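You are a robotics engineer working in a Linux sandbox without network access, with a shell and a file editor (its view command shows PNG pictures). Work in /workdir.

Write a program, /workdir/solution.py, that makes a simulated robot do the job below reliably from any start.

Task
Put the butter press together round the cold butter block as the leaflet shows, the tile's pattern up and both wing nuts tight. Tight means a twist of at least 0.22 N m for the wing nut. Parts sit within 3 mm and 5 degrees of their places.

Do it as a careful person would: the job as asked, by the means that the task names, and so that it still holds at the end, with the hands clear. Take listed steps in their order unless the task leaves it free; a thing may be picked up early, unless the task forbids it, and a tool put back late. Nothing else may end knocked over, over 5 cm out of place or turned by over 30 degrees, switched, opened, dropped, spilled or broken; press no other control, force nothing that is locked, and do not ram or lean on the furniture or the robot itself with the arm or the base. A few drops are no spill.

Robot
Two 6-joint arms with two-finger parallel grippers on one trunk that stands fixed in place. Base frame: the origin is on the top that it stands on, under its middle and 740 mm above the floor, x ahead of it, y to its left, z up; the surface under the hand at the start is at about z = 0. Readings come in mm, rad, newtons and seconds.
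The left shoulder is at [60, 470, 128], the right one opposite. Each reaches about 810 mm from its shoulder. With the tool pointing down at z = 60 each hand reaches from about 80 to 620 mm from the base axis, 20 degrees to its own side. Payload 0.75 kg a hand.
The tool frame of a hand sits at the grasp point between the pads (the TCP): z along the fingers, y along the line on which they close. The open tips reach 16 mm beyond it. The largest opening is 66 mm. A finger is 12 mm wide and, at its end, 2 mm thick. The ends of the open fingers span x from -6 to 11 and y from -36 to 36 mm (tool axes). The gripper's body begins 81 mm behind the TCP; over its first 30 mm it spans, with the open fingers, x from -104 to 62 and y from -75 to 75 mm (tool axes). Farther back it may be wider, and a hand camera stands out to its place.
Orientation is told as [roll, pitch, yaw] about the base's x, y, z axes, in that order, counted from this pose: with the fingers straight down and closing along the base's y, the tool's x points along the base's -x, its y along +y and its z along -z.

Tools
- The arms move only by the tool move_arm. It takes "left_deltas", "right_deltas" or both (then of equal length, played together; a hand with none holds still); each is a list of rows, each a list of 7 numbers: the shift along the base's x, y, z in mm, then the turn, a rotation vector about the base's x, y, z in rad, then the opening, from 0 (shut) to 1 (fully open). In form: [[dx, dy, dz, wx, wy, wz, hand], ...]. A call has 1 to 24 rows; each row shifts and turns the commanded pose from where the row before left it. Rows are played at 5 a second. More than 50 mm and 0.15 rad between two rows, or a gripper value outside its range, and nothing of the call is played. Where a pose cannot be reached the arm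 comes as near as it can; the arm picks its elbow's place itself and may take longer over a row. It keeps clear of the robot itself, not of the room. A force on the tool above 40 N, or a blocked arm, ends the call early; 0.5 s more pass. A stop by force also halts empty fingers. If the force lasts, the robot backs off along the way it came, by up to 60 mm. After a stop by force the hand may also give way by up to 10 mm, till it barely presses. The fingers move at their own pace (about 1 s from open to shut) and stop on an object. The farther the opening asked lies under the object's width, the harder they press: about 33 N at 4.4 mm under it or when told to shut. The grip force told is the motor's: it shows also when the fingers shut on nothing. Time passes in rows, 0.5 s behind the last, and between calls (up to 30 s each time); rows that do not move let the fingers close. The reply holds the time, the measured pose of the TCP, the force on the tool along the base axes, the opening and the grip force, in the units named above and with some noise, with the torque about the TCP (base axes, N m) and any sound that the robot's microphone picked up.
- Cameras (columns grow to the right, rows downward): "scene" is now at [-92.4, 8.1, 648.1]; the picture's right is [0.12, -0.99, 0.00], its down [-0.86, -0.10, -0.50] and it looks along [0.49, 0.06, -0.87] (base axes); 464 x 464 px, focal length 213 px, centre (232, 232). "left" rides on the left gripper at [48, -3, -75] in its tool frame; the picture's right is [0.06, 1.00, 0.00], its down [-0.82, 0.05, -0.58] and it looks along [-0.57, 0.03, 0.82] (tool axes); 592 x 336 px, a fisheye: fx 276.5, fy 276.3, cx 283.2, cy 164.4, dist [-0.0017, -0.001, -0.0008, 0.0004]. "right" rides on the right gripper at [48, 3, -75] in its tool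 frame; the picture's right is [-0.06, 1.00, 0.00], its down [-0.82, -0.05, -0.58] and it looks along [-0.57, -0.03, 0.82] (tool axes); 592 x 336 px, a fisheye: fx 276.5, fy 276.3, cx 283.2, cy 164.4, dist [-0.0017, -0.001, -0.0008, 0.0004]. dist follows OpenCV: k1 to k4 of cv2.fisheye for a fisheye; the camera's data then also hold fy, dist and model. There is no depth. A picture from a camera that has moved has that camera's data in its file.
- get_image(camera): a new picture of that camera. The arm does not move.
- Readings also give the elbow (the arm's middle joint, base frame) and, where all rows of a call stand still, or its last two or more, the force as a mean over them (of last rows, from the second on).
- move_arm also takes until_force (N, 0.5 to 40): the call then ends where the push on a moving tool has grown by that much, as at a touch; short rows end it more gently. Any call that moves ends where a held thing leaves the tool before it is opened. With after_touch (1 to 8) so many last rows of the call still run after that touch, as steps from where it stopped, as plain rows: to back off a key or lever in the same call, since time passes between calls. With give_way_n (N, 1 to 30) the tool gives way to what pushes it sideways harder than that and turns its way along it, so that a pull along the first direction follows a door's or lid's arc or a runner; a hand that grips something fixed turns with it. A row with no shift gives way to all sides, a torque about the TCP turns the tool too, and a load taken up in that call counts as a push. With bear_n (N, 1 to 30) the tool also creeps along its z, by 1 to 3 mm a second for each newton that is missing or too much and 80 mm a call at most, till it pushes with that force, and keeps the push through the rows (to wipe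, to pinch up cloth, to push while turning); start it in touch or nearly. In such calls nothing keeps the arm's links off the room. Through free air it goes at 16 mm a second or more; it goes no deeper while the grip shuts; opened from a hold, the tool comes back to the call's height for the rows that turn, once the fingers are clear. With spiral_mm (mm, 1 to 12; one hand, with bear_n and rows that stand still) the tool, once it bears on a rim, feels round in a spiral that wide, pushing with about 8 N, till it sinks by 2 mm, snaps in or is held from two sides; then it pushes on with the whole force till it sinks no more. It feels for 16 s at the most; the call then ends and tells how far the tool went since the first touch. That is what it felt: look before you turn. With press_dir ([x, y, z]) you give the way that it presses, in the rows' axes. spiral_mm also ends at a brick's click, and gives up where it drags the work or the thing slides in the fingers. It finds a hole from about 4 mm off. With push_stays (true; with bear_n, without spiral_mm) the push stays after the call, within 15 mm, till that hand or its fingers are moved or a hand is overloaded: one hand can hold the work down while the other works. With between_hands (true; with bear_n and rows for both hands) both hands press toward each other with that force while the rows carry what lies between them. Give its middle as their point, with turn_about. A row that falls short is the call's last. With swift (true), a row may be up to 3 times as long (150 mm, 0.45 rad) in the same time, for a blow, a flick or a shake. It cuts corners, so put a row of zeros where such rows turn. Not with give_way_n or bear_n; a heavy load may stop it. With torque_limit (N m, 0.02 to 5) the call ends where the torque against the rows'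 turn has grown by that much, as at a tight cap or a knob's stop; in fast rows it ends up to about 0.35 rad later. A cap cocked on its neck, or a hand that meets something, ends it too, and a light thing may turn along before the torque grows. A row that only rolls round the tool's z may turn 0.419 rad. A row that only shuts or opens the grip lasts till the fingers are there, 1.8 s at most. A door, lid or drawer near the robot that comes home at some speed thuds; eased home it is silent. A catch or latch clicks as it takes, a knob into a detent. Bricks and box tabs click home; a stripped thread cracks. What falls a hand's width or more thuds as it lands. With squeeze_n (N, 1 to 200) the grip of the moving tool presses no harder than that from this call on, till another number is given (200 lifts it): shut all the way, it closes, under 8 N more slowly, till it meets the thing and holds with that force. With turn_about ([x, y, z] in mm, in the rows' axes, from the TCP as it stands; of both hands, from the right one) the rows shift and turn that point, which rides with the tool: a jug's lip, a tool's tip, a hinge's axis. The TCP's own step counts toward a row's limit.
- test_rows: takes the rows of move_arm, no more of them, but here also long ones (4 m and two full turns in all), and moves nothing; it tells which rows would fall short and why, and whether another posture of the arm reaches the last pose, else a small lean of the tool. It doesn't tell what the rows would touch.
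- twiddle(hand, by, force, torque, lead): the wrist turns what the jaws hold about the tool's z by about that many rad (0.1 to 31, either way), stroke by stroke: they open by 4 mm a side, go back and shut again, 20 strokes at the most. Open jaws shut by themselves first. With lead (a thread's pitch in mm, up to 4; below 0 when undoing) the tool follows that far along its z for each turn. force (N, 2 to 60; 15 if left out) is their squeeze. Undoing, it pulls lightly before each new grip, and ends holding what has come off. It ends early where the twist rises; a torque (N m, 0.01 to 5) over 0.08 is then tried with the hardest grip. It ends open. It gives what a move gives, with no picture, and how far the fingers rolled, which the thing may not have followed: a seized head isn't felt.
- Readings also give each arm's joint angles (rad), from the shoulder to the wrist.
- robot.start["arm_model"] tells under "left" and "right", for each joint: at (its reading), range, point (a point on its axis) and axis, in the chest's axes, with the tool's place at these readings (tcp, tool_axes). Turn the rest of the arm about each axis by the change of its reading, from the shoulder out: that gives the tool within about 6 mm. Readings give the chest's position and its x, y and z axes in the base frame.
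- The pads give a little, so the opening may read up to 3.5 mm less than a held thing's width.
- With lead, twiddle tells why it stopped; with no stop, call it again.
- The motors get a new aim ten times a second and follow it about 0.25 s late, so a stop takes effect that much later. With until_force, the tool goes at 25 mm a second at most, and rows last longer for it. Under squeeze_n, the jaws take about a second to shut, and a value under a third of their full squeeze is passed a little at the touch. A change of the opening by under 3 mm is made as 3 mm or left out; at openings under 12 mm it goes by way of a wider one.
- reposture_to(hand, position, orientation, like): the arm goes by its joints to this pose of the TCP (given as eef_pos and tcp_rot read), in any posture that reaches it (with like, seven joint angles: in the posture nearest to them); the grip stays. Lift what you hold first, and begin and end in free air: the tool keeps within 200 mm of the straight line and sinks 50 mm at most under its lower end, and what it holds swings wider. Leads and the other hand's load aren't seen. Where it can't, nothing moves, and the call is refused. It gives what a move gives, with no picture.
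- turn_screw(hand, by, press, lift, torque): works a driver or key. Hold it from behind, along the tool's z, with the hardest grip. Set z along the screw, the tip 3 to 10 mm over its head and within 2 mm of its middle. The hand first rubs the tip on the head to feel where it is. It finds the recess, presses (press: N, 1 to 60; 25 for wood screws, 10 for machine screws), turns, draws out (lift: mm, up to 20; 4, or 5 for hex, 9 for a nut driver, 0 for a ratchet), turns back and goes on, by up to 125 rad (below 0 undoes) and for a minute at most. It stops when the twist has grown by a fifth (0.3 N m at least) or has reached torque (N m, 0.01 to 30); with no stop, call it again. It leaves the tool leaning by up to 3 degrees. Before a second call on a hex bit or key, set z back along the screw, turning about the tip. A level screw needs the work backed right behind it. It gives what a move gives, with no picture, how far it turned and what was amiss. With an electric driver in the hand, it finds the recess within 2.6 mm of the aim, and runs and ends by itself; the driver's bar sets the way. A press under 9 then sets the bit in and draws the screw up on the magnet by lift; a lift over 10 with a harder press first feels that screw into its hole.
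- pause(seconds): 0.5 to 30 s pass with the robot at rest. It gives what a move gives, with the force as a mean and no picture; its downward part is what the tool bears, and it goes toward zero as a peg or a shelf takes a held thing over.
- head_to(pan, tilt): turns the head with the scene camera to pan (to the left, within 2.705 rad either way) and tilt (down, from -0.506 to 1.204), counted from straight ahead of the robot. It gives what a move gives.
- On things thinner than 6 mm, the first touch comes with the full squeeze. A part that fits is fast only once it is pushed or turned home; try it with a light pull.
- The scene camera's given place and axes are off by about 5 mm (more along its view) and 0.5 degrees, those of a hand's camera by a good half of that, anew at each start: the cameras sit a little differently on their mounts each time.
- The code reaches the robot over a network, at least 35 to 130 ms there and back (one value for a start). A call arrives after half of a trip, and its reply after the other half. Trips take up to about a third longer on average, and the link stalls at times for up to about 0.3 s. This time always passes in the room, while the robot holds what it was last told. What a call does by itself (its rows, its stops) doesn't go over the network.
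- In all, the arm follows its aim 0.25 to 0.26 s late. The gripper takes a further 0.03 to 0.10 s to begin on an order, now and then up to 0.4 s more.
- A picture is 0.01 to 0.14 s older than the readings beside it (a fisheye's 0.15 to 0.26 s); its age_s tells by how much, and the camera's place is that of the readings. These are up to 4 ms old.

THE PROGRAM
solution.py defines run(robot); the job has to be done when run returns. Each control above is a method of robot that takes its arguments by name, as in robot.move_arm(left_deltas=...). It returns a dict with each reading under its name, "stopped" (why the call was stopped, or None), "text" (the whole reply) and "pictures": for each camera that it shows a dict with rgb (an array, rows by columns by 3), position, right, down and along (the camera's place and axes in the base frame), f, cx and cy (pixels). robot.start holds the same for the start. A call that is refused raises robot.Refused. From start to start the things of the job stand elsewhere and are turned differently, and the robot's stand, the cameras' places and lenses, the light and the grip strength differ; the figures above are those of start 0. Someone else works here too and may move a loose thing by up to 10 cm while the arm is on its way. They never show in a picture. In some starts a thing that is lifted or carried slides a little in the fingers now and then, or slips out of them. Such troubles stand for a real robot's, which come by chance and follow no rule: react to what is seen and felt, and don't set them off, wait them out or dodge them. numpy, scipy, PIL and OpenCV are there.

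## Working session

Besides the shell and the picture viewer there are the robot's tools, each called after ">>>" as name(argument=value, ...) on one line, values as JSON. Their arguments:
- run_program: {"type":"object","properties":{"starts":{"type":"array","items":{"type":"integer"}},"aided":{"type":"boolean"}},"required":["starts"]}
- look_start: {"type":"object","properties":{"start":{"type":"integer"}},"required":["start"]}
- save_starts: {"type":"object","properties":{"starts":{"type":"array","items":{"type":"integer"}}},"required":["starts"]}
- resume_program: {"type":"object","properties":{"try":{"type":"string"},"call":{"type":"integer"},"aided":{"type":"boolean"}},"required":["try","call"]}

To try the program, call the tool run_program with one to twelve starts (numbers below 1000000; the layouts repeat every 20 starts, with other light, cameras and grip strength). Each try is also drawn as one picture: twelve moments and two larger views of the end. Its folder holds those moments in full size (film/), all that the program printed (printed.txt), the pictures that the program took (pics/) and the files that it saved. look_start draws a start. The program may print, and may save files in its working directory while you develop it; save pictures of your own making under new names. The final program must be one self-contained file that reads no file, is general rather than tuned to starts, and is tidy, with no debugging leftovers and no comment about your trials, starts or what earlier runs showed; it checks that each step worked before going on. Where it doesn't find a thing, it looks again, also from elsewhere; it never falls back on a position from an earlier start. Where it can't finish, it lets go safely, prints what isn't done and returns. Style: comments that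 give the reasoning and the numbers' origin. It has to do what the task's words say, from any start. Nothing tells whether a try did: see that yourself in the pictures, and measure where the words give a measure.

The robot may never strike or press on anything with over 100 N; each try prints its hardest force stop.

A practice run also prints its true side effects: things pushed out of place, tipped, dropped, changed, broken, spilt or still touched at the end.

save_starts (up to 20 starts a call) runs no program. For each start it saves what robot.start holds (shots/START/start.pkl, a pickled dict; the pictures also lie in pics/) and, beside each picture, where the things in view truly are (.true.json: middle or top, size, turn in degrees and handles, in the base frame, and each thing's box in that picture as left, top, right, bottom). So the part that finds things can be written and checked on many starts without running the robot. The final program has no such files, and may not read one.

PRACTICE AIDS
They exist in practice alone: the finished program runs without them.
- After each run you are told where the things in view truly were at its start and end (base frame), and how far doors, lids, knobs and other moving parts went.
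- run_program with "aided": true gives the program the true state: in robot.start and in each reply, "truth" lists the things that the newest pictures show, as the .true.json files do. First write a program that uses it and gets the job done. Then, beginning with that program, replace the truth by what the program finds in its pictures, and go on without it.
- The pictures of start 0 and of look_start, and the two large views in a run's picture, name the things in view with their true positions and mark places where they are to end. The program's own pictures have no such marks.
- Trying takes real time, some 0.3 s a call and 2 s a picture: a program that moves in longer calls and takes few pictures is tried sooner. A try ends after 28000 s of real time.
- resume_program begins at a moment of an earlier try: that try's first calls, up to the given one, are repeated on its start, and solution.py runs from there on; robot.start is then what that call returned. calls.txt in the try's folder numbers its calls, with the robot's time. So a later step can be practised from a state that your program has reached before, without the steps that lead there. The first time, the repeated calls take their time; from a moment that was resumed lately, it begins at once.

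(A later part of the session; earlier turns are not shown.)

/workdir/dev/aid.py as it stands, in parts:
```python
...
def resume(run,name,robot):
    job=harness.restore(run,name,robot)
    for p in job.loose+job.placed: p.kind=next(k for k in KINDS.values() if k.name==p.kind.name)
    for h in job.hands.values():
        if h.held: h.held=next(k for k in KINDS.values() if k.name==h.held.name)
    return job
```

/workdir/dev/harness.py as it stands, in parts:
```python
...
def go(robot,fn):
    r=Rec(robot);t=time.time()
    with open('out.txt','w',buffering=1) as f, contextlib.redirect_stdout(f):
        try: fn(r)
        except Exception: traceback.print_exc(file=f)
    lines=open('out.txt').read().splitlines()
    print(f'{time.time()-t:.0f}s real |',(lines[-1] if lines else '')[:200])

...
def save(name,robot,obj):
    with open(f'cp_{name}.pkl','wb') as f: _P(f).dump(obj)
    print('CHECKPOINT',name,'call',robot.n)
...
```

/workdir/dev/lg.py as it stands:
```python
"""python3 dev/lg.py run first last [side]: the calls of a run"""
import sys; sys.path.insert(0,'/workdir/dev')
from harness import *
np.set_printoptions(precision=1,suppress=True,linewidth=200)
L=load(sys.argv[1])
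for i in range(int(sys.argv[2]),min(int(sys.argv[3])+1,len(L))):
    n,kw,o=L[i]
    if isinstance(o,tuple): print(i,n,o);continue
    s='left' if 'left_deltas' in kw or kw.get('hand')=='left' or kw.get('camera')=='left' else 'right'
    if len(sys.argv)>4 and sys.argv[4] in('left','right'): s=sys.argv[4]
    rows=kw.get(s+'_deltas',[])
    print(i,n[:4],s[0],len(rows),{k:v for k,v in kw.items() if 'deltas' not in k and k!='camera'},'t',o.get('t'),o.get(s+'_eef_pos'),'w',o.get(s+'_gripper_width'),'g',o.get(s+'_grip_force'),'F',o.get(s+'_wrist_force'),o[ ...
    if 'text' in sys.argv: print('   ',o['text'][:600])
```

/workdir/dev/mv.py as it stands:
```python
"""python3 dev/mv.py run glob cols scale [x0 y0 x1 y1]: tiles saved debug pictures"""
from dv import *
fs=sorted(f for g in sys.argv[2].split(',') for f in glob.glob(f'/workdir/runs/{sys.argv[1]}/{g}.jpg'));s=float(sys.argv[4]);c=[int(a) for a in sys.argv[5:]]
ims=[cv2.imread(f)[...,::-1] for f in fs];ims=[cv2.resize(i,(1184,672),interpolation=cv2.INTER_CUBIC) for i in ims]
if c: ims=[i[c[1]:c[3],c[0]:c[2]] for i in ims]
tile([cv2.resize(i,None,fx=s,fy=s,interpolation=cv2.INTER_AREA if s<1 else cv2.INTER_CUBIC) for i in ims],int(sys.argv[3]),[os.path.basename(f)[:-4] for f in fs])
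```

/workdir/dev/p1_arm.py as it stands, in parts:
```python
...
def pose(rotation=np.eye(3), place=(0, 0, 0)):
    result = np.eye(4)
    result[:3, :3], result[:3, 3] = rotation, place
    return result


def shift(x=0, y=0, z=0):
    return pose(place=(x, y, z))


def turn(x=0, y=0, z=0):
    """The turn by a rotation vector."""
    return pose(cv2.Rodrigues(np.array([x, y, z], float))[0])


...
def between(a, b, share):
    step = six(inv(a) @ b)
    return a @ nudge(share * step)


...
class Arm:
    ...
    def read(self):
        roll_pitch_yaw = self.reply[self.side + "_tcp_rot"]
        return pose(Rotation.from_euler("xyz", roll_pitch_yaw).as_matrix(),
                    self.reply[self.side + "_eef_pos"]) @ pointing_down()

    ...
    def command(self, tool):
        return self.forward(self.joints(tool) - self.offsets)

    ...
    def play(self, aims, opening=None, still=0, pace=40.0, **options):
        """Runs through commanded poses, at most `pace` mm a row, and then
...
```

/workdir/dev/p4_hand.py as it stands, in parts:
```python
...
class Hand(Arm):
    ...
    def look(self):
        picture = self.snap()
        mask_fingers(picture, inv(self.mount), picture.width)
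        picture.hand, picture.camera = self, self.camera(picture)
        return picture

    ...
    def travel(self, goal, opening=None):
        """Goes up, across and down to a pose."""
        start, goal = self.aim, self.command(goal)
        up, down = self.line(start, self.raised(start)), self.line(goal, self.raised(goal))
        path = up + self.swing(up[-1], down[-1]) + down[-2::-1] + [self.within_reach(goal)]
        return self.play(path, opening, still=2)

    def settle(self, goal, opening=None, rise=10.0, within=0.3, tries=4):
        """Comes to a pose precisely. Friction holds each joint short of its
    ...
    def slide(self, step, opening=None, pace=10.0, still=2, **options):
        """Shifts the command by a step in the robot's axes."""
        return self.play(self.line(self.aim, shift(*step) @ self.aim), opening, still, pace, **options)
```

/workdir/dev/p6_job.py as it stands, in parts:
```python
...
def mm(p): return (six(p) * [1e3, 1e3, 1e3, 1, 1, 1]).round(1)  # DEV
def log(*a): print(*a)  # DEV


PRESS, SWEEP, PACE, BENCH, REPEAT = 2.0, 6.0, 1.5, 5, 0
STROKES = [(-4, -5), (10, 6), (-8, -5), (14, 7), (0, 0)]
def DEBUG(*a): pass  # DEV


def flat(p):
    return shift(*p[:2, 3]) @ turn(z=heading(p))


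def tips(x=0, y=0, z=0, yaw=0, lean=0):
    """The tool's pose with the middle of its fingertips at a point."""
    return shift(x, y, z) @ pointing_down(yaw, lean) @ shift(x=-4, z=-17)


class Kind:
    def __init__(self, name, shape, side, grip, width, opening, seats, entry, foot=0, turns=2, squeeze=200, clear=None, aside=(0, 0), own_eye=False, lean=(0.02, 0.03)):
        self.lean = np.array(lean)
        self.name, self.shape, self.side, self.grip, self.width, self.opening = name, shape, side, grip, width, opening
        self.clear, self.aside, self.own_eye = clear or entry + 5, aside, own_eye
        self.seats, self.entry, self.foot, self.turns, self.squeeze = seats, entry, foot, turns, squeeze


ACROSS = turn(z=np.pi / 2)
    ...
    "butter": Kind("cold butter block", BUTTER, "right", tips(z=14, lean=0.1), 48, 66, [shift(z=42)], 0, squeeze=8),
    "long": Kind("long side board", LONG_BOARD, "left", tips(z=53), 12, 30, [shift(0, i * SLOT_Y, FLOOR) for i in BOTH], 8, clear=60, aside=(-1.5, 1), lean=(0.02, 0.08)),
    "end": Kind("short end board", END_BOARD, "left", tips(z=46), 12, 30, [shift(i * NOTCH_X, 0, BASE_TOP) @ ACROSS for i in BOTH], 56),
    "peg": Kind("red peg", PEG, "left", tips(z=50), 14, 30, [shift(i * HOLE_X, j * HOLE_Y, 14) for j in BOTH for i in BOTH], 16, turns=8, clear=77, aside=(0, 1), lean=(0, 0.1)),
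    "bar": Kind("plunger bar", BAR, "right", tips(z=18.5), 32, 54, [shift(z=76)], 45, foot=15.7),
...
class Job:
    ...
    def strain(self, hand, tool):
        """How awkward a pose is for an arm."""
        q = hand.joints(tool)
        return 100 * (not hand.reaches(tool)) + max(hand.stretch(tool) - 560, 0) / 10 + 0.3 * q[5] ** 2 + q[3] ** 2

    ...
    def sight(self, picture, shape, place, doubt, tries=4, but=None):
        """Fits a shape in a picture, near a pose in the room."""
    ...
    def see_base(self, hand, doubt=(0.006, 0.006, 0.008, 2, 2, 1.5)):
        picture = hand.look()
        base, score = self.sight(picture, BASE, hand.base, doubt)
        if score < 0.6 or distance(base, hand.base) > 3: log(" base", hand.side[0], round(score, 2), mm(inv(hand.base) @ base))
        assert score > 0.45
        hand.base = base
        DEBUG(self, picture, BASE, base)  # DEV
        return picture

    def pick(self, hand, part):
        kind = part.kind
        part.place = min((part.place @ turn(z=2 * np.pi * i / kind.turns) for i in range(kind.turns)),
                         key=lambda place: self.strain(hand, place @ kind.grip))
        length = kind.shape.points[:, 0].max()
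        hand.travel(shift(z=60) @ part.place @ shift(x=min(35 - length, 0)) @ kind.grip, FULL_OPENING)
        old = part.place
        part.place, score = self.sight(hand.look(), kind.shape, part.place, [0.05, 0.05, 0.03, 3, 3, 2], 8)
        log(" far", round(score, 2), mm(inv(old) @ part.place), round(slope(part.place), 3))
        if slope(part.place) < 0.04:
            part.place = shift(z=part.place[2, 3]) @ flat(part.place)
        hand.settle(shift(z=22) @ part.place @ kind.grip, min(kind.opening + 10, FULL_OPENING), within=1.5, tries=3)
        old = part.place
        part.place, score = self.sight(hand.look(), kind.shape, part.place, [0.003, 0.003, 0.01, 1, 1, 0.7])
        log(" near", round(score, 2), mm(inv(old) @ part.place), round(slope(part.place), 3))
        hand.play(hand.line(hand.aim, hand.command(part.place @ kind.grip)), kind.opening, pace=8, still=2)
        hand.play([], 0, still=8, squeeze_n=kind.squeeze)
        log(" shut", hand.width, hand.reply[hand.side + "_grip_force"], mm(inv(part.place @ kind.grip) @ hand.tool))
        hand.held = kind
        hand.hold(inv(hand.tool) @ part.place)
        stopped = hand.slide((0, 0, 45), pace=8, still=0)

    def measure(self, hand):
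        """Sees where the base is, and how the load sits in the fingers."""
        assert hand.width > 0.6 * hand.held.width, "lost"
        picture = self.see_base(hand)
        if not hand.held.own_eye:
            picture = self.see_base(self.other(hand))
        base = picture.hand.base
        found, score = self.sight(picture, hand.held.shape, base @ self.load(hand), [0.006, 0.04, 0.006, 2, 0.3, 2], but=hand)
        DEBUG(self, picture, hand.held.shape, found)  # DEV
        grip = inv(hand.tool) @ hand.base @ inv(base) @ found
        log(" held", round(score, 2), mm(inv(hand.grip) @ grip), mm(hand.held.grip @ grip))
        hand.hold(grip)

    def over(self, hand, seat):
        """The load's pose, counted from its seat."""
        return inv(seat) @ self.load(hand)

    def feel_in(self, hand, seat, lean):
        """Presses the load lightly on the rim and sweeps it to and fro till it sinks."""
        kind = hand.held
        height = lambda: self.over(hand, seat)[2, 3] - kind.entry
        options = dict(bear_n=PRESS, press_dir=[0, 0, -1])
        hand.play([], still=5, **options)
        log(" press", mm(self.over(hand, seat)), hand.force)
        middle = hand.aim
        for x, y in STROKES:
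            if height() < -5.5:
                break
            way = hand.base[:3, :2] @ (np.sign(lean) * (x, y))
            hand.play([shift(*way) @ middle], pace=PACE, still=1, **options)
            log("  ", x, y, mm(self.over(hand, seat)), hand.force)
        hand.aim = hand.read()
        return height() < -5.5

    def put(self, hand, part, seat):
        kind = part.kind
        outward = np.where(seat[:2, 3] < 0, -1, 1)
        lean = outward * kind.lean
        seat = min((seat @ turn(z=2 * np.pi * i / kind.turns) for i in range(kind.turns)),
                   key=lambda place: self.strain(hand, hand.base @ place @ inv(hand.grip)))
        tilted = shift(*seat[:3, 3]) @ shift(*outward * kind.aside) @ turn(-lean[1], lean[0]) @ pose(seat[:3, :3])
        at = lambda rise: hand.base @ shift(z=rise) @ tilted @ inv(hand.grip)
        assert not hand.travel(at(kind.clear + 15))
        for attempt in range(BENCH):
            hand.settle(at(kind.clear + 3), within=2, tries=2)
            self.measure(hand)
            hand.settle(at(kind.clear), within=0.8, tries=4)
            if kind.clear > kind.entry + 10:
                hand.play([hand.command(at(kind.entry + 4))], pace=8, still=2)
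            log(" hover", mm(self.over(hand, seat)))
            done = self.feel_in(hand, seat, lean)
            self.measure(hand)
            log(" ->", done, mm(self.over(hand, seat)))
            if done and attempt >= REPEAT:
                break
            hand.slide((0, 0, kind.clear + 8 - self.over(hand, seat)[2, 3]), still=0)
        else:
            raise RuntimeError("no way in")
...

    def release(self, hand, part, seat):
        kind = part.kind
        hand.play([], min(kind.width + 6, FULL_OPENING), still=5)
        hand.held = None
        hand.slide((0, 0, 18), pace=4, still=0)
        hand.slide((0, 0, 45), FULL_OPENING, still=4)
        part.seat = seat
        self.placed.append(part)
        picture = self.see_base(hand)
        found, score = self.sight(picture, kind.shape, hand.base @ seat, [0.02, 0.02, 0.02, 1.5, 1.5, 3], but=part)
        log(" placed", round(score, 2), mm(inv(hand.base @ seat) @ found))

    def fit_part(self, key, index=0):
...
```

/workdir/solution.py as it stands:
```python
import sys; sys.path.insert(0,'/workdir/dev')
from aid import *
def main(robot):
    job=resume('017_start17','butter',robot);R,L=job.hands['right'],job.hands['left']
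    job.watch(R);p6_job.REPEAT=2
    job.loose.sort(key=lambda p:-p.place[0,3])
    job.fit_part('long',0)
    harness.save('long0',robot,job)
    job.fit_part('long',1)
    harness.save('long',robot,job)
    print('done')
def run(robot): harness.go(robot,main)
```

```bash
cd /workdir && cut -c1-110 runs/020_start17/out.txt | head -75
```

```text
== long 0 call 4
 far 0.93 [ 0.2 -1.9 12.  -0.3 -3.  -2.3] 0.002
 near 0.93 [ 4.2  0.1  1.5  0.1 -0.1  0.6] 0.004
 shut 10.9 30.8 [0.7 7.  2.8 1.2 0.3 1.2]
 base r 0.82 [ 3.4  0.  -5.   0.6  2.   2.6]
 held 0.85 [ 3.8  5.3  5.9  0.  -0.4  2.6] [ 3.7 -1.7  5.9  1.7 -0.4  3.8]
 hover [82.4 17.6 -2.5 -1.2  1.1 11.8]
 press [73.4 14.4 -2.6 -1.1  0.7  8.7] [  3.8 -12.5   3.7]
   -4 -5 [63.5  9.2 -2.7 -2.7  3.9  9.1] [  3.9 -12.4   3.6]
   10 6 [75.4 17.5 -6.6  2.1 -1.8  4.4] [-7.8 18.7  5.1]
   -8 -5 [47.7 -0.   1.2 -0.2  1.8  1.3] [  7.2 -15.5   3.3]
 held 0.74 [-4.3  0.2  6.6 -0.5  0.  -0. ] [-4.3 -1.5  6.6  1.2  0.   3.8]
 -> True [57.2 -3.8 -1.4 -0.2  1.6  1.1]
 held 0.84 [  -6.9 -134.6   23.5    7.7   -2.2    0.4] [  -6.9 -136.1   23.5    8.9   -2.2    4.2]
 hover [95.  30.3  0.7 -5.   0.1  6.6]
 press [91.1 29.2  0.2 -4.4 -0.1  6.1] [  4.8 -11.1   6.4]
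   -4 -5 [77.4 22.9  2.1 -4.7  1.4  5.9] [  6.1 -17.    3.3]
   10 6 [ 98.   36.1 -11.3  -0.2  -2.4   5.7] [-6.7 14.5  5.5]
   -8 -5 [72.3 22.9  7.6 -5.7  2.5  5.7] [  5.7 -13.9   1.1]
   14 7 [ 98.   36.2 -11.1   1.   -3.    5.6] [-4.7 11.8  6.5]
   0 0 [94.9 35.3 -4.   0.7 -2.1  5.2] [ 3.4 -7.6  4.9]
 held 0.68 [ 3.3 18.  12.7 -1.6  0.1  0.5] [   2.4 -118.1   12.9    7.3    0.1    4.5]
 -> False [98.2 53.7 -2.5 -0.9 -2.2  5.4]
 base l 0.72 [ 2.8 -2.3 -0.8  0.5  0.4  3.5]
 held 0.84 [ 3.9 24.8 10.1 -1.7  0.1  3.1] [  3.3 -93.2  10.3   5.2   0.1   7.4]
 hover [83.1 23.3 -4.8 -2.4  1.  13.1]
 press [76.2 20.2 -2.2 -2.   0.6  8.9] [  3.3 -12.7   4.1]
   -4 -5 [62.4 13.   3.  -2.1  3.2  8.6] [  5.5 -15.8   3.2]
   10 6 [ 83.1  28.2 -10.   -0.9  -2.8   2.3] [-9.4 18.8  0.7]
 base l 0.83 [-1.8  2.3  1.6 -0.9  0.1 -3. ]
 held 0.7 [ 3.4 -1.3 17.2  0.2  0.2 -2.8] [  2.6 -94.6  17.3   5.7   0.2   4.7]
 -> True [ 84.9  24.5 -11.5   0.   -2.7   2.5]
 placed 0.82 [53.8  0.8  0.4 -1.   3.2  1.7]
CHECKPOINT long0 call 63
== long 1 call 63
 far 0.79 [-23.1  32.3   4.5  -3.6  -3.9   1. ] 0.04
 near 0.92 [ 0.1 -0.4  7.9  0.7  0.4  0.1] 0.0
 shut 10.9 30.9 [ 1.3  5.9  6.1  1.3 -0.1 -0.5]
 held 0.84 [ 1.5  1.3  7.1  1.8 -0.   0.1] [ 1.5 -4.6  7.1  3.4 -0.  -0.4]
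 hover [-75.6  15.9  -2.7  -0.7   2.2  12.8]
 press [-78.6  14.   -4.8  -0.3   1.9   9.6] [-0.5  0.3  5.8]
   -4 -5 [-76.6  13.9  -2.8  -0.4   2.    9.6] [-2.6  7.4  5. ]
   10 6 [-78.6  23.  -16.4   0.8   3.8   9.7] [-3.2  2.8  4.4]
   -8 -5 [-71.5  17.1  -7.7  -6.1  -0.4   9.8] [ 0.6 -0.5  0.1]
   14 7 [-87.7  28.8 -14.1   0.9   1.2   7.3] [-4.3  0.4  2.4]
   0 0 [-82.7  19.2  -6.7   0.2   1.1   4.9] [ 2.  -4.9  2.3]
 held 0.81 [-1.5 30.4  5.9 -1.1 -0.1  1.1] [-1.5 25.9  5.9  2.3 -0.1  0.6]
 -> False [-83.8  40.1  -8.9  -0.4   2.3   5. ]
 held 0.84 [ -1.6 -33.    2.2   2.8  -0.2   0.1] [-1.5 -7.1  2.2  5.1 -0.2  0.6]
 hover [-75.1  21.2  -2.8  -0.8   2.9  11.6]
 press [-80.1  18.   -1.   -0.3   1.6   9.7] [-0.7 -1.   5. ]
   -4 -5 [-78.1  17.9  -0.   -0.3   1.8   9.7] [-0.5  5.5  2.6]
   10 6 [-82.   21.8 -11.8   2.6   3.7   9.6] [-1.5 -0.7  4.2]
   -8 -5 [-72.9  15.2  -7.2  -5.6  -0.7   9.3] [ 0.8 -0.4  0.5]
   14 7 [-88.9  25.2 -18.6   0.6   1.3   8.8] [-6.9  3.7  3.9]
   0 0 [-85.   17.4  -7.1   0.5   1.2   6.5] [ 1.2 -3.1  1. ]
 held 0.81 [ -0.6 -14.5   4.9  -0.6  -0.1  -1.3] [ -0.7 -21.6   4.9   4.6  -0.1  -0.7]
 -> False [-82.2  13.3  -4.9  -0.8   1.    7. ]
 held 0.85 [ -2.8 -17.5   5.    1.3  -0.1  -0.2] [ -2.8 -39.2   5.    5.9  -0.1  -0.8]
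 hover [-79.5  15.5   0.8   0.5   1.8  12.8]
 press [-81.4  13.5   0.7   0.3   0.9  10. ] [-0.3 -1.2  3.9]
   -4 -5 [-77.4  15.6  -1.4  -1.9  -0.1   7.3] [-1.5  4.2  1.9]
   10 6 [-87.5  19.4 -10.9   1.8   0.4   5.9] [-2.5 -3.6  4.7]
   -8 -5 [-75.5  14.5   0.5  -1.1   0.1   5.7] [ 5.  -4.5  4.4]
   14 7 [-88.5  25.8 -16.5   0.5   0.5   5.6] [-5.2  1.9  2.8]
   0 0 [-84.5  21.   -5.9   0.9   0.7   5.7] [ 3.1 -4.6  3. ]
 base l 0.72 [-7.2 -4.9 -0.9  2.7  1.4 -9.4]
 held 0.79 [ -4.6 -76.4   9.6   5.6   0.1  -8.8] [  -4.8 -115.6    9.5   11.8    0.1   -9.4]
 -> False [-77.4 -50.5  -1.7   3.7  -1.7   6.4]
 base l 0.46 [ 0.2  0.4  2.  -3.1 -0.5  0.5]
 held 0.77 [ -7.2 -23.    9.6  -1.2   0.2  -0. ] [  -7.8 -138.6    9.2   10.6    0.2   -9.6]
 hover [-78.6  19.2  -4.2  -1.3   2.   12. ]
 press [-82.6  21.3  -5.5  -2.    1.3  11.2] [ 0.2 -1.1  4.6]
   -4 -5 [-80.6  21.3  -4.8  -2.6   0.7   9.8] [-0.2  3.8  6. ]
   10 6 [-80.6  26.1 -13.6   0.1   4.1  10. ] [-3.5  1.4  3.6]
```

```bash
cd /workdir
python3 - <<'E'
s=open('dev/p6_job.py').read()
a=s.index('    def feel_in(');b=s.index('    def release(')
s=s[:a]+'''    def feel_in(self, hand, seat, lean):
        """Presses the load lightly on the rim and wiggles it till it sinks."""
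        kind = hand.held
        height = lambda: self.over(hand, seat)[2, 3] - kind.entry
        options = dict(bear_n=PRESS, press_dir=[0, 0, -1])
        hand.play([], still=4, **options)
        log(" press", mm(self.over(hand, seat)), hand.force)
        foot = flat(hand.base) @ shift(*(seat @ self.over(hand, seat))[:3, 3])
        middle = inv(foot) @ hand.aim
        length = kind.shape.points[:, 0].max()
        def wiggle(row):
            x, y, spin = np.sin(2 * np.pi * row / np.array([48, -12, 8]))
            upright = lean * np.clip(row / 12 - 1, 0, 1)
            return foot @ shift(*np.sign(lean) * (9 * x, 5.5 * y)) @ turn(upright[1], -upright[0], min(2 / length, 0.04) * spin) @ middle
        for first in range(0, 72, 12):
            hand.play([wiggle(first + row + 1) for row in range(12)], **options)
            log("  ", first, mm(self.over(hand, seat)), hand.force)
            if height() < -6:
                break
        hand.play([wiggle(48)], still=3, **options)
        hand.aim = hand.read()
        return height() < -6

    def put(self, hand, part, seat):
        kind = part.kind
        outward = np.where(seat[:2, 3] < 0, -1, 1)
        lean = outward * kind.lean
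        seat = min((seat @ turn(z=2 * np.pi * i / kind.turns) for i in range(kind.turns)),
                   key=lambda place: self.strain(hand, hand.base @ place @ inv(hand.grip)))
        tilted = shift(*seat[:3, 3]) @ shift(*outward * kind.aside) @ turn(-lean[1], lean[0]) @ pose(seat[:3, :3])
        at = lambda rise: hand.base @ shift(z=rise) @ tilted @ inv(hand.grip)
        assert not hand.travel(at(kind.clear + 15))
        for attempt in range(BENCH):
            hand.settle(at(kind.clear + 3), within=2, tries=2)
            self.measure(hand)
            hand.settle(at(kind.clear), within=0.8, tries=4)
            if kind.clear > kind.entry + 10:
                for rise in (kind.entry + 22, kind.entry + 4):
                    hand.aim = between(hand.aim, hand.read(), 0.7)
                    hand.play([hand.command(at(rise))], pace=8, still=2)
            log(" hover", mm(self.over(hand, seat)))
            done = self.feel_in(hand, seat, lean)
            self.measure(hand)
            log(" ->", done, mm(self.over(hand, seat)))
            if done and attempt >= REPEAT:
                break
            hand.slide((0, 0, kind.clear + 8 - self.over(hand, seat)[2, 3]), still=0)
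        else:
            raise RuntimeError("no way in")
        self.release(hand, part, seat)

'''+s[b:]
s=s.replace("aside=(-1.5, 1), lean=(0.02, 0.08))","aside=(-1, 1.5), lean=(0.015, 0.06))").replace("PRESS, SWEEP, PACE, BENCH, REPEAT = 2.0,","PRESS, SWEEP, PACE, BENCH, REPEAT = 3.0,")
s=s.replace('''        log(" held", round(score, 2), mm(inv(hand.grip) @ grip), mm(hand.held.grip @ grip))''','''        log(" held", round(score, 2), mm(hand.held.grip @ grip))''')
open('dev/p6_job.py','w').write(s)
E
sed -i 's/p6_job.REPEAT=2/p6_job.REPEAT=2;p6_job.BENCH=4/' solution.py
```

```text
(no output)
```

>>> resume_program(try="017_start17", call=96)

```text
start 17: the program ran to its end; ended at 409 s after 127 calls; force stops 0; side effects: none; picture: runs/021_start17/film.png
truly, at the start (base frame, mm): butter press base middle [340.0, 10.0, 68.0], turned 167.0 degrees; pattern tile middle [145.0, -294.0, 10.0], turned 1.0 degrees; cold butter block middle [149.0, -202.0, 17.0], turned 146.0 degrees; long side board middle [254.0, 360.0, 40.0], turned -109.0 degrees; short end board middle [382.0, 351.0, 36.0], turned -109.0 degrees; spacer collar middle [481.0, -198.0, 14.0], turned 157.0 degrees; long side board middle [309.0, 342.0, 40.0], turned -109.0 degrees; short end board middle [353.0, 228.0, 36.0], turned -109.0 degrees; red peg middle [464.0, 357.0, 39.0], turned 71.0 degrees; red peg middle [453.0, 323.0, 39.0], turned 71.0 degrees; red peg middle [441.0, 289.0, 39.0], turned 71.0 degrees; red peg middle [430.0, 255.0, 39.0], turned 71.0 degrees; plunger bar middle [316.0, -312.0, 23.0], turned 92.0 degrees; wing nut middle [466.0, -251.0, 17.0], turned 140.0 degrees; wing nut middle [519.0, -385.0, 9.0], turned -39.0 degrees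; green parts board middle [339.0, 300.0, 12.0], turned -109.0 degrees
truly, at the end (base frame, mm): butter press base middle [240.0, -8.0, 68.0], turned 170.0 degrees; pattern tile middle [239.0, -7.0, 32.0], turned -10.0 degrees; cold butter block middle [239.0, -8.0, 59.0], turned -10.0 degrees; long side board middle [245.0, 26.0, 54.0], turned -10.0 degrees; short end board middle [382.0, 351.0, 36.0], turned -109.0 degrees; spacer collar middle [481.0, -198.0, 14.0], turned 157.0 degrees; long side board middle [234.0, -41.0, 54.0], turned -10.0 degrees; short end board middle [353.0, 228.0, 36.0], turned -109.0 degrees; spacer collar middle [520.0, -307.0, 10.0], turned -142.0 degrees; red peg middle [441.0, 289.0, 39.0], turned 71.0 degrees; red peg middle [430.0, 255.0, 39.0], turned 71.0 degrees; plunger bar middle [316.0, -312.0, 23.0], turned 92.0 degrees; wing nut middle [466.0, -251.0, 17.0], turned 140.0 degrees; wing nut middle [519.0, -385.0, 9.0], turned -39.0 degrees; green parts board middle [339.0, 300.0, 12.0], turned -109.0 degrees; green parts board middle [370.0, -322.0, 4.0], turned -90.0 degrees
290s real | done
```

```bash
cd /workdir && cut -c1-70 runs/021_start17/out.txt | sed 's/  */ /g' | head -75
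```

```text
== long 0 call 4
 far 0.93 [ 1.9 -5.3 11. 0.3 -3.4 -2.1] 0.006
 near 0.96 [-0.7 -0.2 2.1 -0.5 0.2 0.2] 0.001
 shut 10.9 31.1 [ 0.8 3.2 2.3 0.8 -0.1 -0.1]
 base r 0.82 [ 3. 1.3 -3.9 0.3 1.5 2.8]
 held 0.86 [ 6.5 2.3 8.2 1.8 -0.3 2.1]
 hover [60.7 13. -1.5 -1. -0. 10.8]
 press [49.8 7.9 0.4 0.5 0.2 7.3] [ 3.7 -11. 3.5]
 0 [43.7 11.8 -3.8 0.7 -2.9 1.4] [-0.2 -6.1 9.8]
 held 0.73 [ 4.8 16.1 6.5 -0.3 0. 2. ]
 -> True [-14.3 -1.8 1.9 0.4 -0.8 0.6]
 held 0.84 [-0.2 6.6 6.8 0.9 -0.4 2.3]
 hover [53.1 9.7 2.2 -0.1 -0.2 19.5]
 press [53.1 9.7 1.9 0.5 -0.4 9.8] [ 2. -8.4 0.5]
 0 [49.1 14.6 -4.4 0.6 -2.6 1.1] [-0.9 -3.9 12.5]
 held 0.74 [-2.9 27. 8. -1. 0. 3.2]
 -> True [-13.5 5.6 -4.8 0.3 -0.9 1.6]
 held 0.83 [-0.1 9.4 9.9 0.7 -0.4 2.8]
 hover [60.8 12.9 -1.4 -1. 0.4 11.5]
 press [48.9 7.7 -0.6 -0.1 -0.2 8.4] [ 3.1 -12. 3. ]
 0 [41.9 9.6 -2.9 0.7 -2.9 1. ] [-0.7 -1.9 7. ]
 held 0.74 [-2.7 33.4 7.1 -1.6 0. 4.1]
 -> True [-15.3 6.9 -3. 0.2 -1.1 1.7]
 placed 0.88 [ 1.9 -7.9 -0.4 0.8 -0. -0.4]
CHECKPOINT long0 call 64
== long 1 call 64
 far 0.92 [ 4.7 -6.5 11.8 -0.5 -2.8 -2.2] 0.008
 near 0.95 [ 0.6 0.1 1.8 -0. -0.6 0.3] 0.001
 shut 10.9 31.5 [3.6 4.6 0.9 1.2 0. 0.9]
 held 0.86 [ 0.9 4.1 4.7 0.2 -0.1 3.9]
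 hover [-58.4 17.3 4.2 -0.7 2.3 11.2]
 press [-60.4 15.3 4.1 -0.6 1.8 9.8] [-0.3 -1.2 9.8]
 0 [-57.5 20.7 -0.7 1.4 0.2 6.4] [-4.9 4.8 0.1]
 12 [-10.8 -1. -4.9 -0.4 1.5 5.8] [-1.2 4.2 0.8]
 24 [-12.5 -14.7 10.8 -2.5 1.3 4.8] [-0.1 0.7 -1.1]
 36 [ -5.7 -7.9 -10. -0.8 0.9 0.9] [-2. 3.5 3.9]
 held 0.73 [-6.7 22.9 4.1 -0.4 0. 6. ]
 -> True [-1.5 4.5 -9.1 -1.3 1.9 2. ]
 base l 0.84 [ 2.6 4.4 3.4 -1.8 0.4 3. ]
 held 0.8 [-1.7 1.3 8.3 0.3 -0.1 8.3]
 hover [-56.1 14. -0. 0.5 1.8 11.8]
 press [-61. 11.1 -2.2 0.5 0.7 8.3] [-0.1 -2. 6.3]
 0 [-63.1 23.5 -6.8 1. 0.5 5.5] [-5. 5.8 0.2]
 12 [-13.6 2.7 -9.1 0.9 1.9 5.7] [-2.1 3.6 1.1]
 24 [-13.4 -12.1 8.6 -1.7 2. 4.8] [ 0.5 0.6 -0.6]
 36 [ -6.5 -0.3 -11.2 0.1 1.6 0.9] [-2.7 4.9 2.4]
 held 0.74 [-5.3 14.2 1.2 -0.2 -0. 9.7]
 -> True [ 0.1 4.9 -7. -1.1 2.8 2. ]
 held 0.83 [-2.3 -1.6 7.8 1.6 -0.1 9.2]
 hover [-55.7 12.4 7.1 -0.1 3. 12.1]
 press [-61.7 12.6 3.1 -0.1 2.2 9.6] [-0.2 0.2 8. ]
 0 [-57.5 22.5 -8.5 0.5 1.4 5.6] [-4.7 4.9 0. ]
 12 [-10. -2.5 -7.2 0.8 2. 5.2] [0. 3. 2.6]
 24 [-12. -15.4 10.5 -1.3 2.6 4.7] [ 0.8 -0.2 -1.4]
 36 [-5.9 -3.4 -9.2 0.2 1.9 1. ] [-1.2 3.4 0.8]
 held 0.72 [-5.9 14.4 3.5 0.4 0. 10.5]
 -> True [-0.2 5.8 -7. -1. 2.7 1.7]
 base l 0.77 [ 16.1 -12.2 0.8 1.7 2.1 -3.9]
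 placed 0.83 [ 1.2 -15.1 -0.8 0.3 0.2 -2.7]
CHECKPOINT long call 127
done
```

```bash
cd /workdir
python3 - <<'E'
s=open('dev/p6_job.py').read()
a=s.index('    def feel_in(');b=s.index('    def put(')
s=s[:a]+'''    def feel_in(self, hand, seat, lean):
        """Presses the load lightly on the rim and wiggles it till it sinks."""
        kind = hand.held
        height = lambda: self.over(hand, seat)[2, 3]
        options = dict(bear_n=PRESS, press_dir=[0, 0, -1])
        hand.play([], still=4, **options)
        log(" press", mm(self.over(hand, seat)), hand.force)
        foot = flat(hand.base) @ shift(*(seat @ self.over(hand, seat) @ shift(z=kind.foot))[:3, 3])
        middle = inv(foot) @ hand.aim
        length = kind.shape.points[:, 0].max()
        def wiggle(row, size=1):
            x, y, spin = size * np.sin(2 * np.pi * row / np.array([48, -12, 8]))
            upright = lean * np.clip(row / 12 - 1, 0, 1)
            return foot @ shift(*np.sign(lean) * (9 * x, 5.5 * y)) @ turn(upright[1], -upright[0], min(2 / length, 0.04) * spin) @ middle
        row = 0
        while height() > kind.loose and row < 120:
            before = height()
            hand.play([wiggle(row + i + 1) for i in range(12)], **options)
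            row += 12
            log("  ", row, mm(self.over(hand, seat)), hand.force)
            while kind.loose < height() < before - 5:
                before, row = height(), max(row, 24)
                hand.play([wiggle(row, 0)], still=9, **options)
                log("   down", mm(self.over(hand, seat)), hand.force)
        hand.play([wiggle(24, 0)], still=3, **options)
        hand.aim = hand.read()
        return height() < kind.loose

'''+s[b:]
s=s.replace("lean=(0.02, 0.03)):\n        self.lean = np.array(lean)","lean=(0.02, 0.03), loose=2.5):\n        self.lean, self.loose = np.array(lean), loose")
s=s.replace("tips(z=46), 12, 30, [shift(i * NOTCH_X, 0, BASE_TOP) @ ACROSS for i in BOTH], 56)","tips(z=47), 12, 30, [shift(i * NOTCH_X, 0, BASE_TOP) @ ACROSS for i in BOTH], 56, lean=(0.06, 0.015), loose=4)")
s=s.replace("clear=77, aside=(0, 1), lean=(0, 0.1))","clear=77, aside=(0, 1), lean=(0.001, 0.08), loose=11, own_eye=True)")
s=s.replace('''        picture = self.see_base(hand)
        if not hand.held.own_eye:''','''        picture = self.see_base(hand, [0.002, 0.002, 0.006, 1.5, 1.5, 0.5])
        if not hand.held.own_eye:''')
s=s.replace('''        seat = min((seat @ turn(z=2 * np.pi * i / kind.turns) for i in range(kind.turns)),
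                   key=lambda place: self.strain(hand, hand.base @ place @ inv(hand.grip)))''','''        if kind.shape is PEG:
            seat = seat @ turn(z=-outward[1] * np.pi / 2)
        else:
            seat = min((seat @ turn(z=2 * np.pi * i / kind.turns) for i in range(kind.turns)),
                       key=lambda place: self.strain(hand, hand.base @ place @ inv(hand.grip)))''')
s=s.replace('''        hand.settle(shift(z=22) @ part.place @ kind.grip,''','''        DEBUG(self, picture, kind.shape, part.place)  # DEV
        hand.settle(shift(z=22) @ part.place @ kind.grip,''').replace("part.place, score = self.sight(hand.look(), kind.shape, part.place, [0.05, 0.05, 0.03, 3, 3, 2], 8)","picture = hand.look()\n        part.place, score = self.sight(picture, kind.shape, part.place, [0.05, 0.05, 0.03, 3, 3, 2], 8)")
open('dev/p6_job.py','w').write(s)
E
cat > solution.py <<'E'
import sys; sys.path.insert(0,'/workdir/dev')
from aid import *
def main(robot):
    job=resume('021_start17','long',robot);R,L=job.hands['right'],job.hands['left']
    p6_job.REPEAT=1;p6_job.BENCH=3
    job.fit_part('end',0)
    job.fit_part('end',1)
    harness.save('end',robot,job)
    print('done')
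def run(robot): harness.go(robot,main)
E
tail -2 runs/021_start17/calls.txt
```

```text
222 408.7 s move_arm
223 408.7 s get_image
```

>>> resume_program(try="021_start17", call=223)

```text
start 17: the program ran to its end; ended at 658 s after 126 calls; force stops 0; side effects: bp end1 is still touched; picture: runs/022_start17/film.png
truly, at the start (base frame, mm): butter press base middle [340.0, 10.0, 68.0], turned 167.0 degrees; pattern tile middle [145.0, -294.0, 10.0], turned 1.0 degrees; cold butter block middle [149.0, -202.0, 17.0], turned 146.0 degrees; long side board middle [254.0, 360.0, 40.0], turned -109.0 degrees; short end board middle [382.0, 351.0, 36.0], turned -109.0 degrees; spacer collar middle [481.0, -198.0, 14.0], turned 157.0 degrees; long side board middle [309.0, 342.0, 40.0], turned -109.0 degrees; short end board middle [353.0, 228.0, 36.0], turned -109.0 degrees; red peg middle [464.0, 357.0, 39.0], turned 71.0 degrees; red peg middle [453.0, 323.0, 39.0], turned 71.0 degrees; red peg middle [441.0, 289.0, 39.0], turned 71.0 degrees; red peg middle [430.0, 255.0, 39.0], turned 71.0 degrees; plunger bar middle [316.0, -312.0, 23.0], turned 92.0 degrees; wing nut middle [466.0, -251.0, 17.0], turned 140.0 degrees; wing nut middle [519.0, -385.0, 9.0], turned -39.0 degrees; green parts board middle [339.0, 300.0, 12.0], turned -109.0 degrees
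truly, at the end (base frame, mm): butter press base middle [239.0, -7.0, 68.0], turned 170.0 degrees; pattern tile middle [239.0, -7.0, 32.0], turned -10.0 degrees; cold butter block middle [278.0, -10.0, 59.0], turned -10.0 degrees; long side board middle [245.0, 27.0, 54.0], turned -10.0 degrees; short end board middle [183.0, 3.0, 58.0], turned -100.0 degrees; long side board middle [233.0, -41.0, 54.0], turned -10.0 degrees; short end board middle [297.0, -11.0, 116.0], turned -101.0 degrees; spacer collar middle [520.0, -307.0, 10.0], turned -142.0 degrees; plunger bar middle [316.0, -312.0, 23.0], turned 92.0 degrees; wing nut middle [466.0, -251.0, 17.0], turned 140.0 degrees; wing nut middle [519.0, -385.0, 9.0], turned -39.0 degrees; green parts board middle [370.0, -322.0, 4.0], turned -90.0 degrees; butter press leaflet middle [640.0, -34.0, 133.0], turned -92.0 degrees; green parts board middle [339.0, 300.0, 12.0], turned -109.0 degrees
501s real | RuntimeError: no way in
```

```bash
cd /workdir && cut -c1-70 runs/022_start17/out.txt | sed 's/  */ /g' | head -75
```

```text
== end 0 call 0
 far 0.93 [ 15.8 -62.8 12.4 3.5 -2.4 -4.1] 0.065
 near 0.78 [-0.1 1.6 -3.4 -0. -0. -0.3] 0.063
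 shut 10.9 30.8 [ 7.9 -4.9 -3.3 -0.5 -1. 1.1]
 held 0.53 [-8.9 53.7 9.8 -1.3 0.1 8.3]
 hover [ 59. -12.8 0. -0.4 -0.3 60.2]
 press [ 58.9 -15.9 -2.2 -0.4 -0.4 52.9] [ 0.2 -1.6 1.8]
 12 [ 64.4 -12.6 11.7 -4.4 -3.9 34.4] [-0.5 5.3 0.3]
 down [ 0.2 -2. -2.7 -1.1 -0.9 30.4] [-2.2 1.7 4. ]
 36 [-12. 4.8 -2.3 0.1 -0.1 29. ] [-5.5 6.5 1.4]
 48 [ 0. -10.8 -14. 1.6 -0.4 28.7] [-1.6 0.6 2.6]
 60 [ 10. -11. 17.7 -1.9 -1.5 29. ] [-0.6 2.6 -0.1]
 72 [ -2. -8.9 -14.1 -0.6 -0.8 28.3] [-1.2 3.5 1.3]
 84 [-8.9 -0.2 -1.3 0.2 -0.1 27.8] [-4.4 4.7 1.9]
 96 [ -1.9 -11.9 -11.2 1.9 -0.7 27.1] [-1. -2.3 0.9]
 108 [ 10.8 -12.9 9.7 -0.3 -2.4 27.5] [0.6 0.5 0.8]
 120 [ 2. -13.8 -14.9 0.5 -1.3 27. ] [-1.7 3.8 2.8]
 held 0.61 [ -3.3 113.4 3.4 -2.1 -0.3 9.8]
 -> False [ -2.9 48.1 -14.8 -0.6 -0.9 29.4]
 held 0.55 [ -1. 105.1 26.3 -5.5 0.9 8.7]
 hover [ 57.7 -17.5 1.7 1.2 0. 61.7]
 press [ 57.7 -17.5 3.5 1.2 0.3 52.3] [ 0.9 -0.7 1.2]
 12 [ 69.8 -22.2 7.6 -1. -2.4 30.9] [-0.4 2.4 -0.5]
 down [ 4.2 -6.5 -7.7 1.8 -4.5 29.2] [-3.6 5.4 4.6]
 36 [-15.3 9.1 -9.7 0.1 -0.7 25. ] [-5.5 7.4 0.8]
 48 [ -6.5 -3.8 -16.4 0.9 -0.5 3.6] [-2. 1. -0.2]
 held 0.61 [-15.9 60.7 15.3 -5.1 0.3 5.1]
 -> True [ -8.3 -47.5 -13.8 1.6 -0.2 -1.4]
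 placed 0.85 [ -5.3 6.8 -10.5 1.9 0.3 -2.1]
== end 1 call 50
 far 0.91 [ 26.9 -68.9 7.9 4. -1.7 -4.5] 0.074
 near 0.8 [-0.1 0.3 -6.8 0.2 0.2 0.2] 0.074
 shut 10.9 31.2 [ 0.2 0.2 -2.8 1.3 -0.3 1.3]
 held 0.67 [-0.5 52.4 10.6 -2.4 -0.1 6. ]
 hover [-58.2 -14.6 -1.4 0. -0.1 60.5]
 press [-60.2 -14.7 0.1 -0.7 -0.3 49.9] [ 5.1 -11.2 1. ]
 12 [-55. -28.6 -0.2 0. 1.9 45.3] [-7.7 10. 0.6]
 24 [ 16.7 -21.2 -8.9 -0.8 1.1 44. ] [ 1.1 -1.2 5.4]
 36 [ 29.5 -24.6 9.9 -4.5 -1.2 45.6] [-0.9 5.3 0.4]
 48 [ 14.5 -15.2 -11.1 -4.4 0.8 44.6] [-4.4 8.3 2.3]
 60 [ 22.8 -21. 1.6 -3. 11. 42.4] [-3.1 5.8 0.2]
 72 [ 42.7 -33.7 0.1 -4.8 17.1 36.1] [ 6.5 -5.4 5.3]
 down [ 42.8 -33.6 3.1 -4.9 17.1 36.3] [ 6.7 -7.1 5.3]
 84 [ 53.9 -35.7 24.9 -8.7 13.2 39.4] [3.1 2.9 1.8]
 96 [ 32.6 -26.9 -2.8 -6.9 10.5 41.6] [-0.6 5.4 3.6]
 108 [ 26. -21.8 10.8 -4. 14.8 39.4] [-3.1 6.8 1. ]
 120 [ 46.9 -31.4 7.3 -6.8 18.1 35.2] [3.5 0.9 1.7]
 held 0.63 [ 5.3 21.8 4.6 1.3 0.1 7.9]
 -> False [ 51.1 -62.6 8.9 -3.3 19.1 36.6]
 held 0.66 [ 1.2 15.8 9.2 -0.1 -0. 7.2]
 hover [-59.1 -10.6 -0.1 -0.5 0.2 61.2]
 press [-55.1 -13.5 -0.3 -0.6 0.4 52.9] [ 4.5 -12.5 2.9]
 12 [-55.2 -25.4 -7.9 -0.1 2.5 47. ] [-7.7 11.2 -3. ]
 down [ 13.1 -22.3 -9.5 0.8 2.2 44.3] [ 2.2 -7.1 4.9]
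 36 [ 30.9 -22.6 10. -3.1 -0.9 44.9] [-1.4 5.1 -1.1]
 48 [ 16.8 -16.3 -14.5 -3.4 1. 44.2] [-3.7 5.9 3.5]
 60 [ 25.3 -22.9 4.9 -3.1 12. 41.1] [-3.4 8. 1.3]
 72 [ 40.3 -34.6 2.5 -5. 15.8 38.9] [2.3 4.2 0.7]
 84 [ 40. -29.4 10.3 -5.8 2. 43.3] [-1.9 6.5 6. ]
 96 [ 19.7 -16.3 -18.4 -3.7 0.9 43.6] [-5.3 9.6 1.8]
 108 [ 9.2 -17.2 -2.7 0.2 3. 43. ] [-8.1 9.5 0.9]
 120 [ 22.9 -18.1 -10.3 -3.3 3.6 43. ] [-3.5 7.4 -0.3]
 held 0.67 [ 0.3 41.8 14.2 -1.1 0. 8.8]
 -> False [38.8 -1.1 -9.3 -1.6 7.3 43. ]
 held 0.67 [-1. 45.2 16.4 -1.5 -0. 10.2]
 hover [-60.5 -17. -1.6 -0.2 -0. 61.2]
 press [-58.5 -19. -1.8 -0.9 0.6 51.8] [ 5.6 -11.1 1.5]
 12 [-54.5 -27.9 -5. -0.4 2.2 46.1] [-7.2 9.6 -1.7]
 down [ 21.6 -24.4 -3.9 -1.7 4.8 44.4] [ 1.1 -2.5 5.3]
 36 [ 29.3 -18.9 16.4 -7.4 -0.4 45.8] [-1.2 4.2 0.9]
 48 [ 16.4 -19.6 -7.4 -4.6 1.3 44.7] [-3.3 9.3 1.5]
 60 [ 11.5 -19.6 -6.6 0.2 3.1 44.6] [-5.4 5.2 4. ]
 72 [ 14.4 -17.6 -9.5 -3.3 0.7 45.2] [-2.7 6.2 0.5]
 84 [ 31.4 -31. 10.6 -3.7 -0.9 45.4] [-2.1 4.8 0.7]
 96 [ 18.3 -21.6 -12.3 -4.8 0.8 44.2] [-3.4 9.6 2.7]
```

```bash
cd /workdir && ls runs/022_start17/*.jpg | head -8 | xargs -n1 basename | tr '\n' ' '; python3 dev/mv.py 022_start17 'm_000*,m_001*' 2 0.62
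```

```text
m_0003.jpg m_0013.jpg m_0014.jpg m_0028.jpg m_0029.jpg m_0033.jpg m_0034.jpg m_0045.jpg 
```

View /workdir/v/a.png

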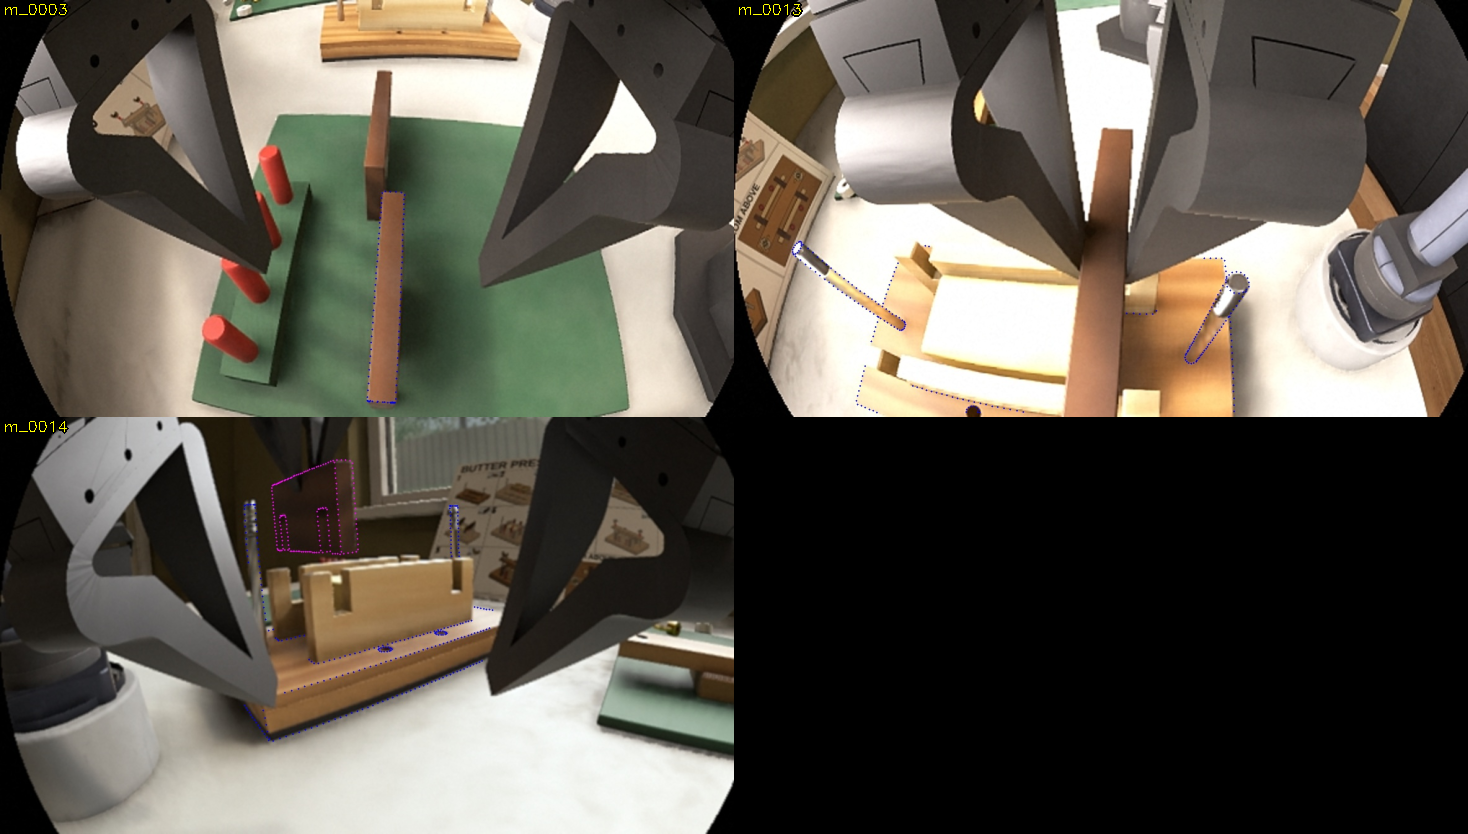

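```bash
cd /workdir && python3 dev/lg.py 022_start17 42 50 | cut -c1-150; python3 dev/mv.py 022_start17 'm_0028,m_0045,m_0050,m_0046' 2 0.55
```

```text
42 move l 12 {'bear_n': 3.0, 'press_dir': [0, 0, -1]} t 492.5 [182.0, -3.1, 112.7] w 10.9 g 31.3 F [-5.5, 7.4, 0.8]  
43 move l 12 {'bear_n': 3.0, 'press_dir': [0, 0, -1]} t 495.5 [181.6, -3.3, 91.4] w 10.9 g 30.3 F [-2.0, 1.0, -0.2]  
44 move l 4 {'bear_n': 3.0, 'press_dir': [0, 0, -1]} t 496.8 [181.6, -4.0, 89.4] w 10.9 g 31.0 F [-1.8, -0.2, 10.5]  
45 get_ l 0 {} t None None w None g None F None  
46 get_ r 0 {} t None None w None g None F None  
47 move l 5 {} t 499.0 [182.5, -3.5, 86.2] w 17.6 g 0.1 F [0.1, -0.7, 3.7]  
48 move l 5 {} t 500.6 [181.7, 0.5, 91.4] w 17.9 g 0.1 F [-1.9, 3.2, -2.7]  
49 move l 10 {} t 503.1 [187.3, 1.6, 131.0] w 65.9 g 0.0 F [0.6, 0.8, -3.0]  
50 get_ l 0 {} t None None w None g None F None  
```

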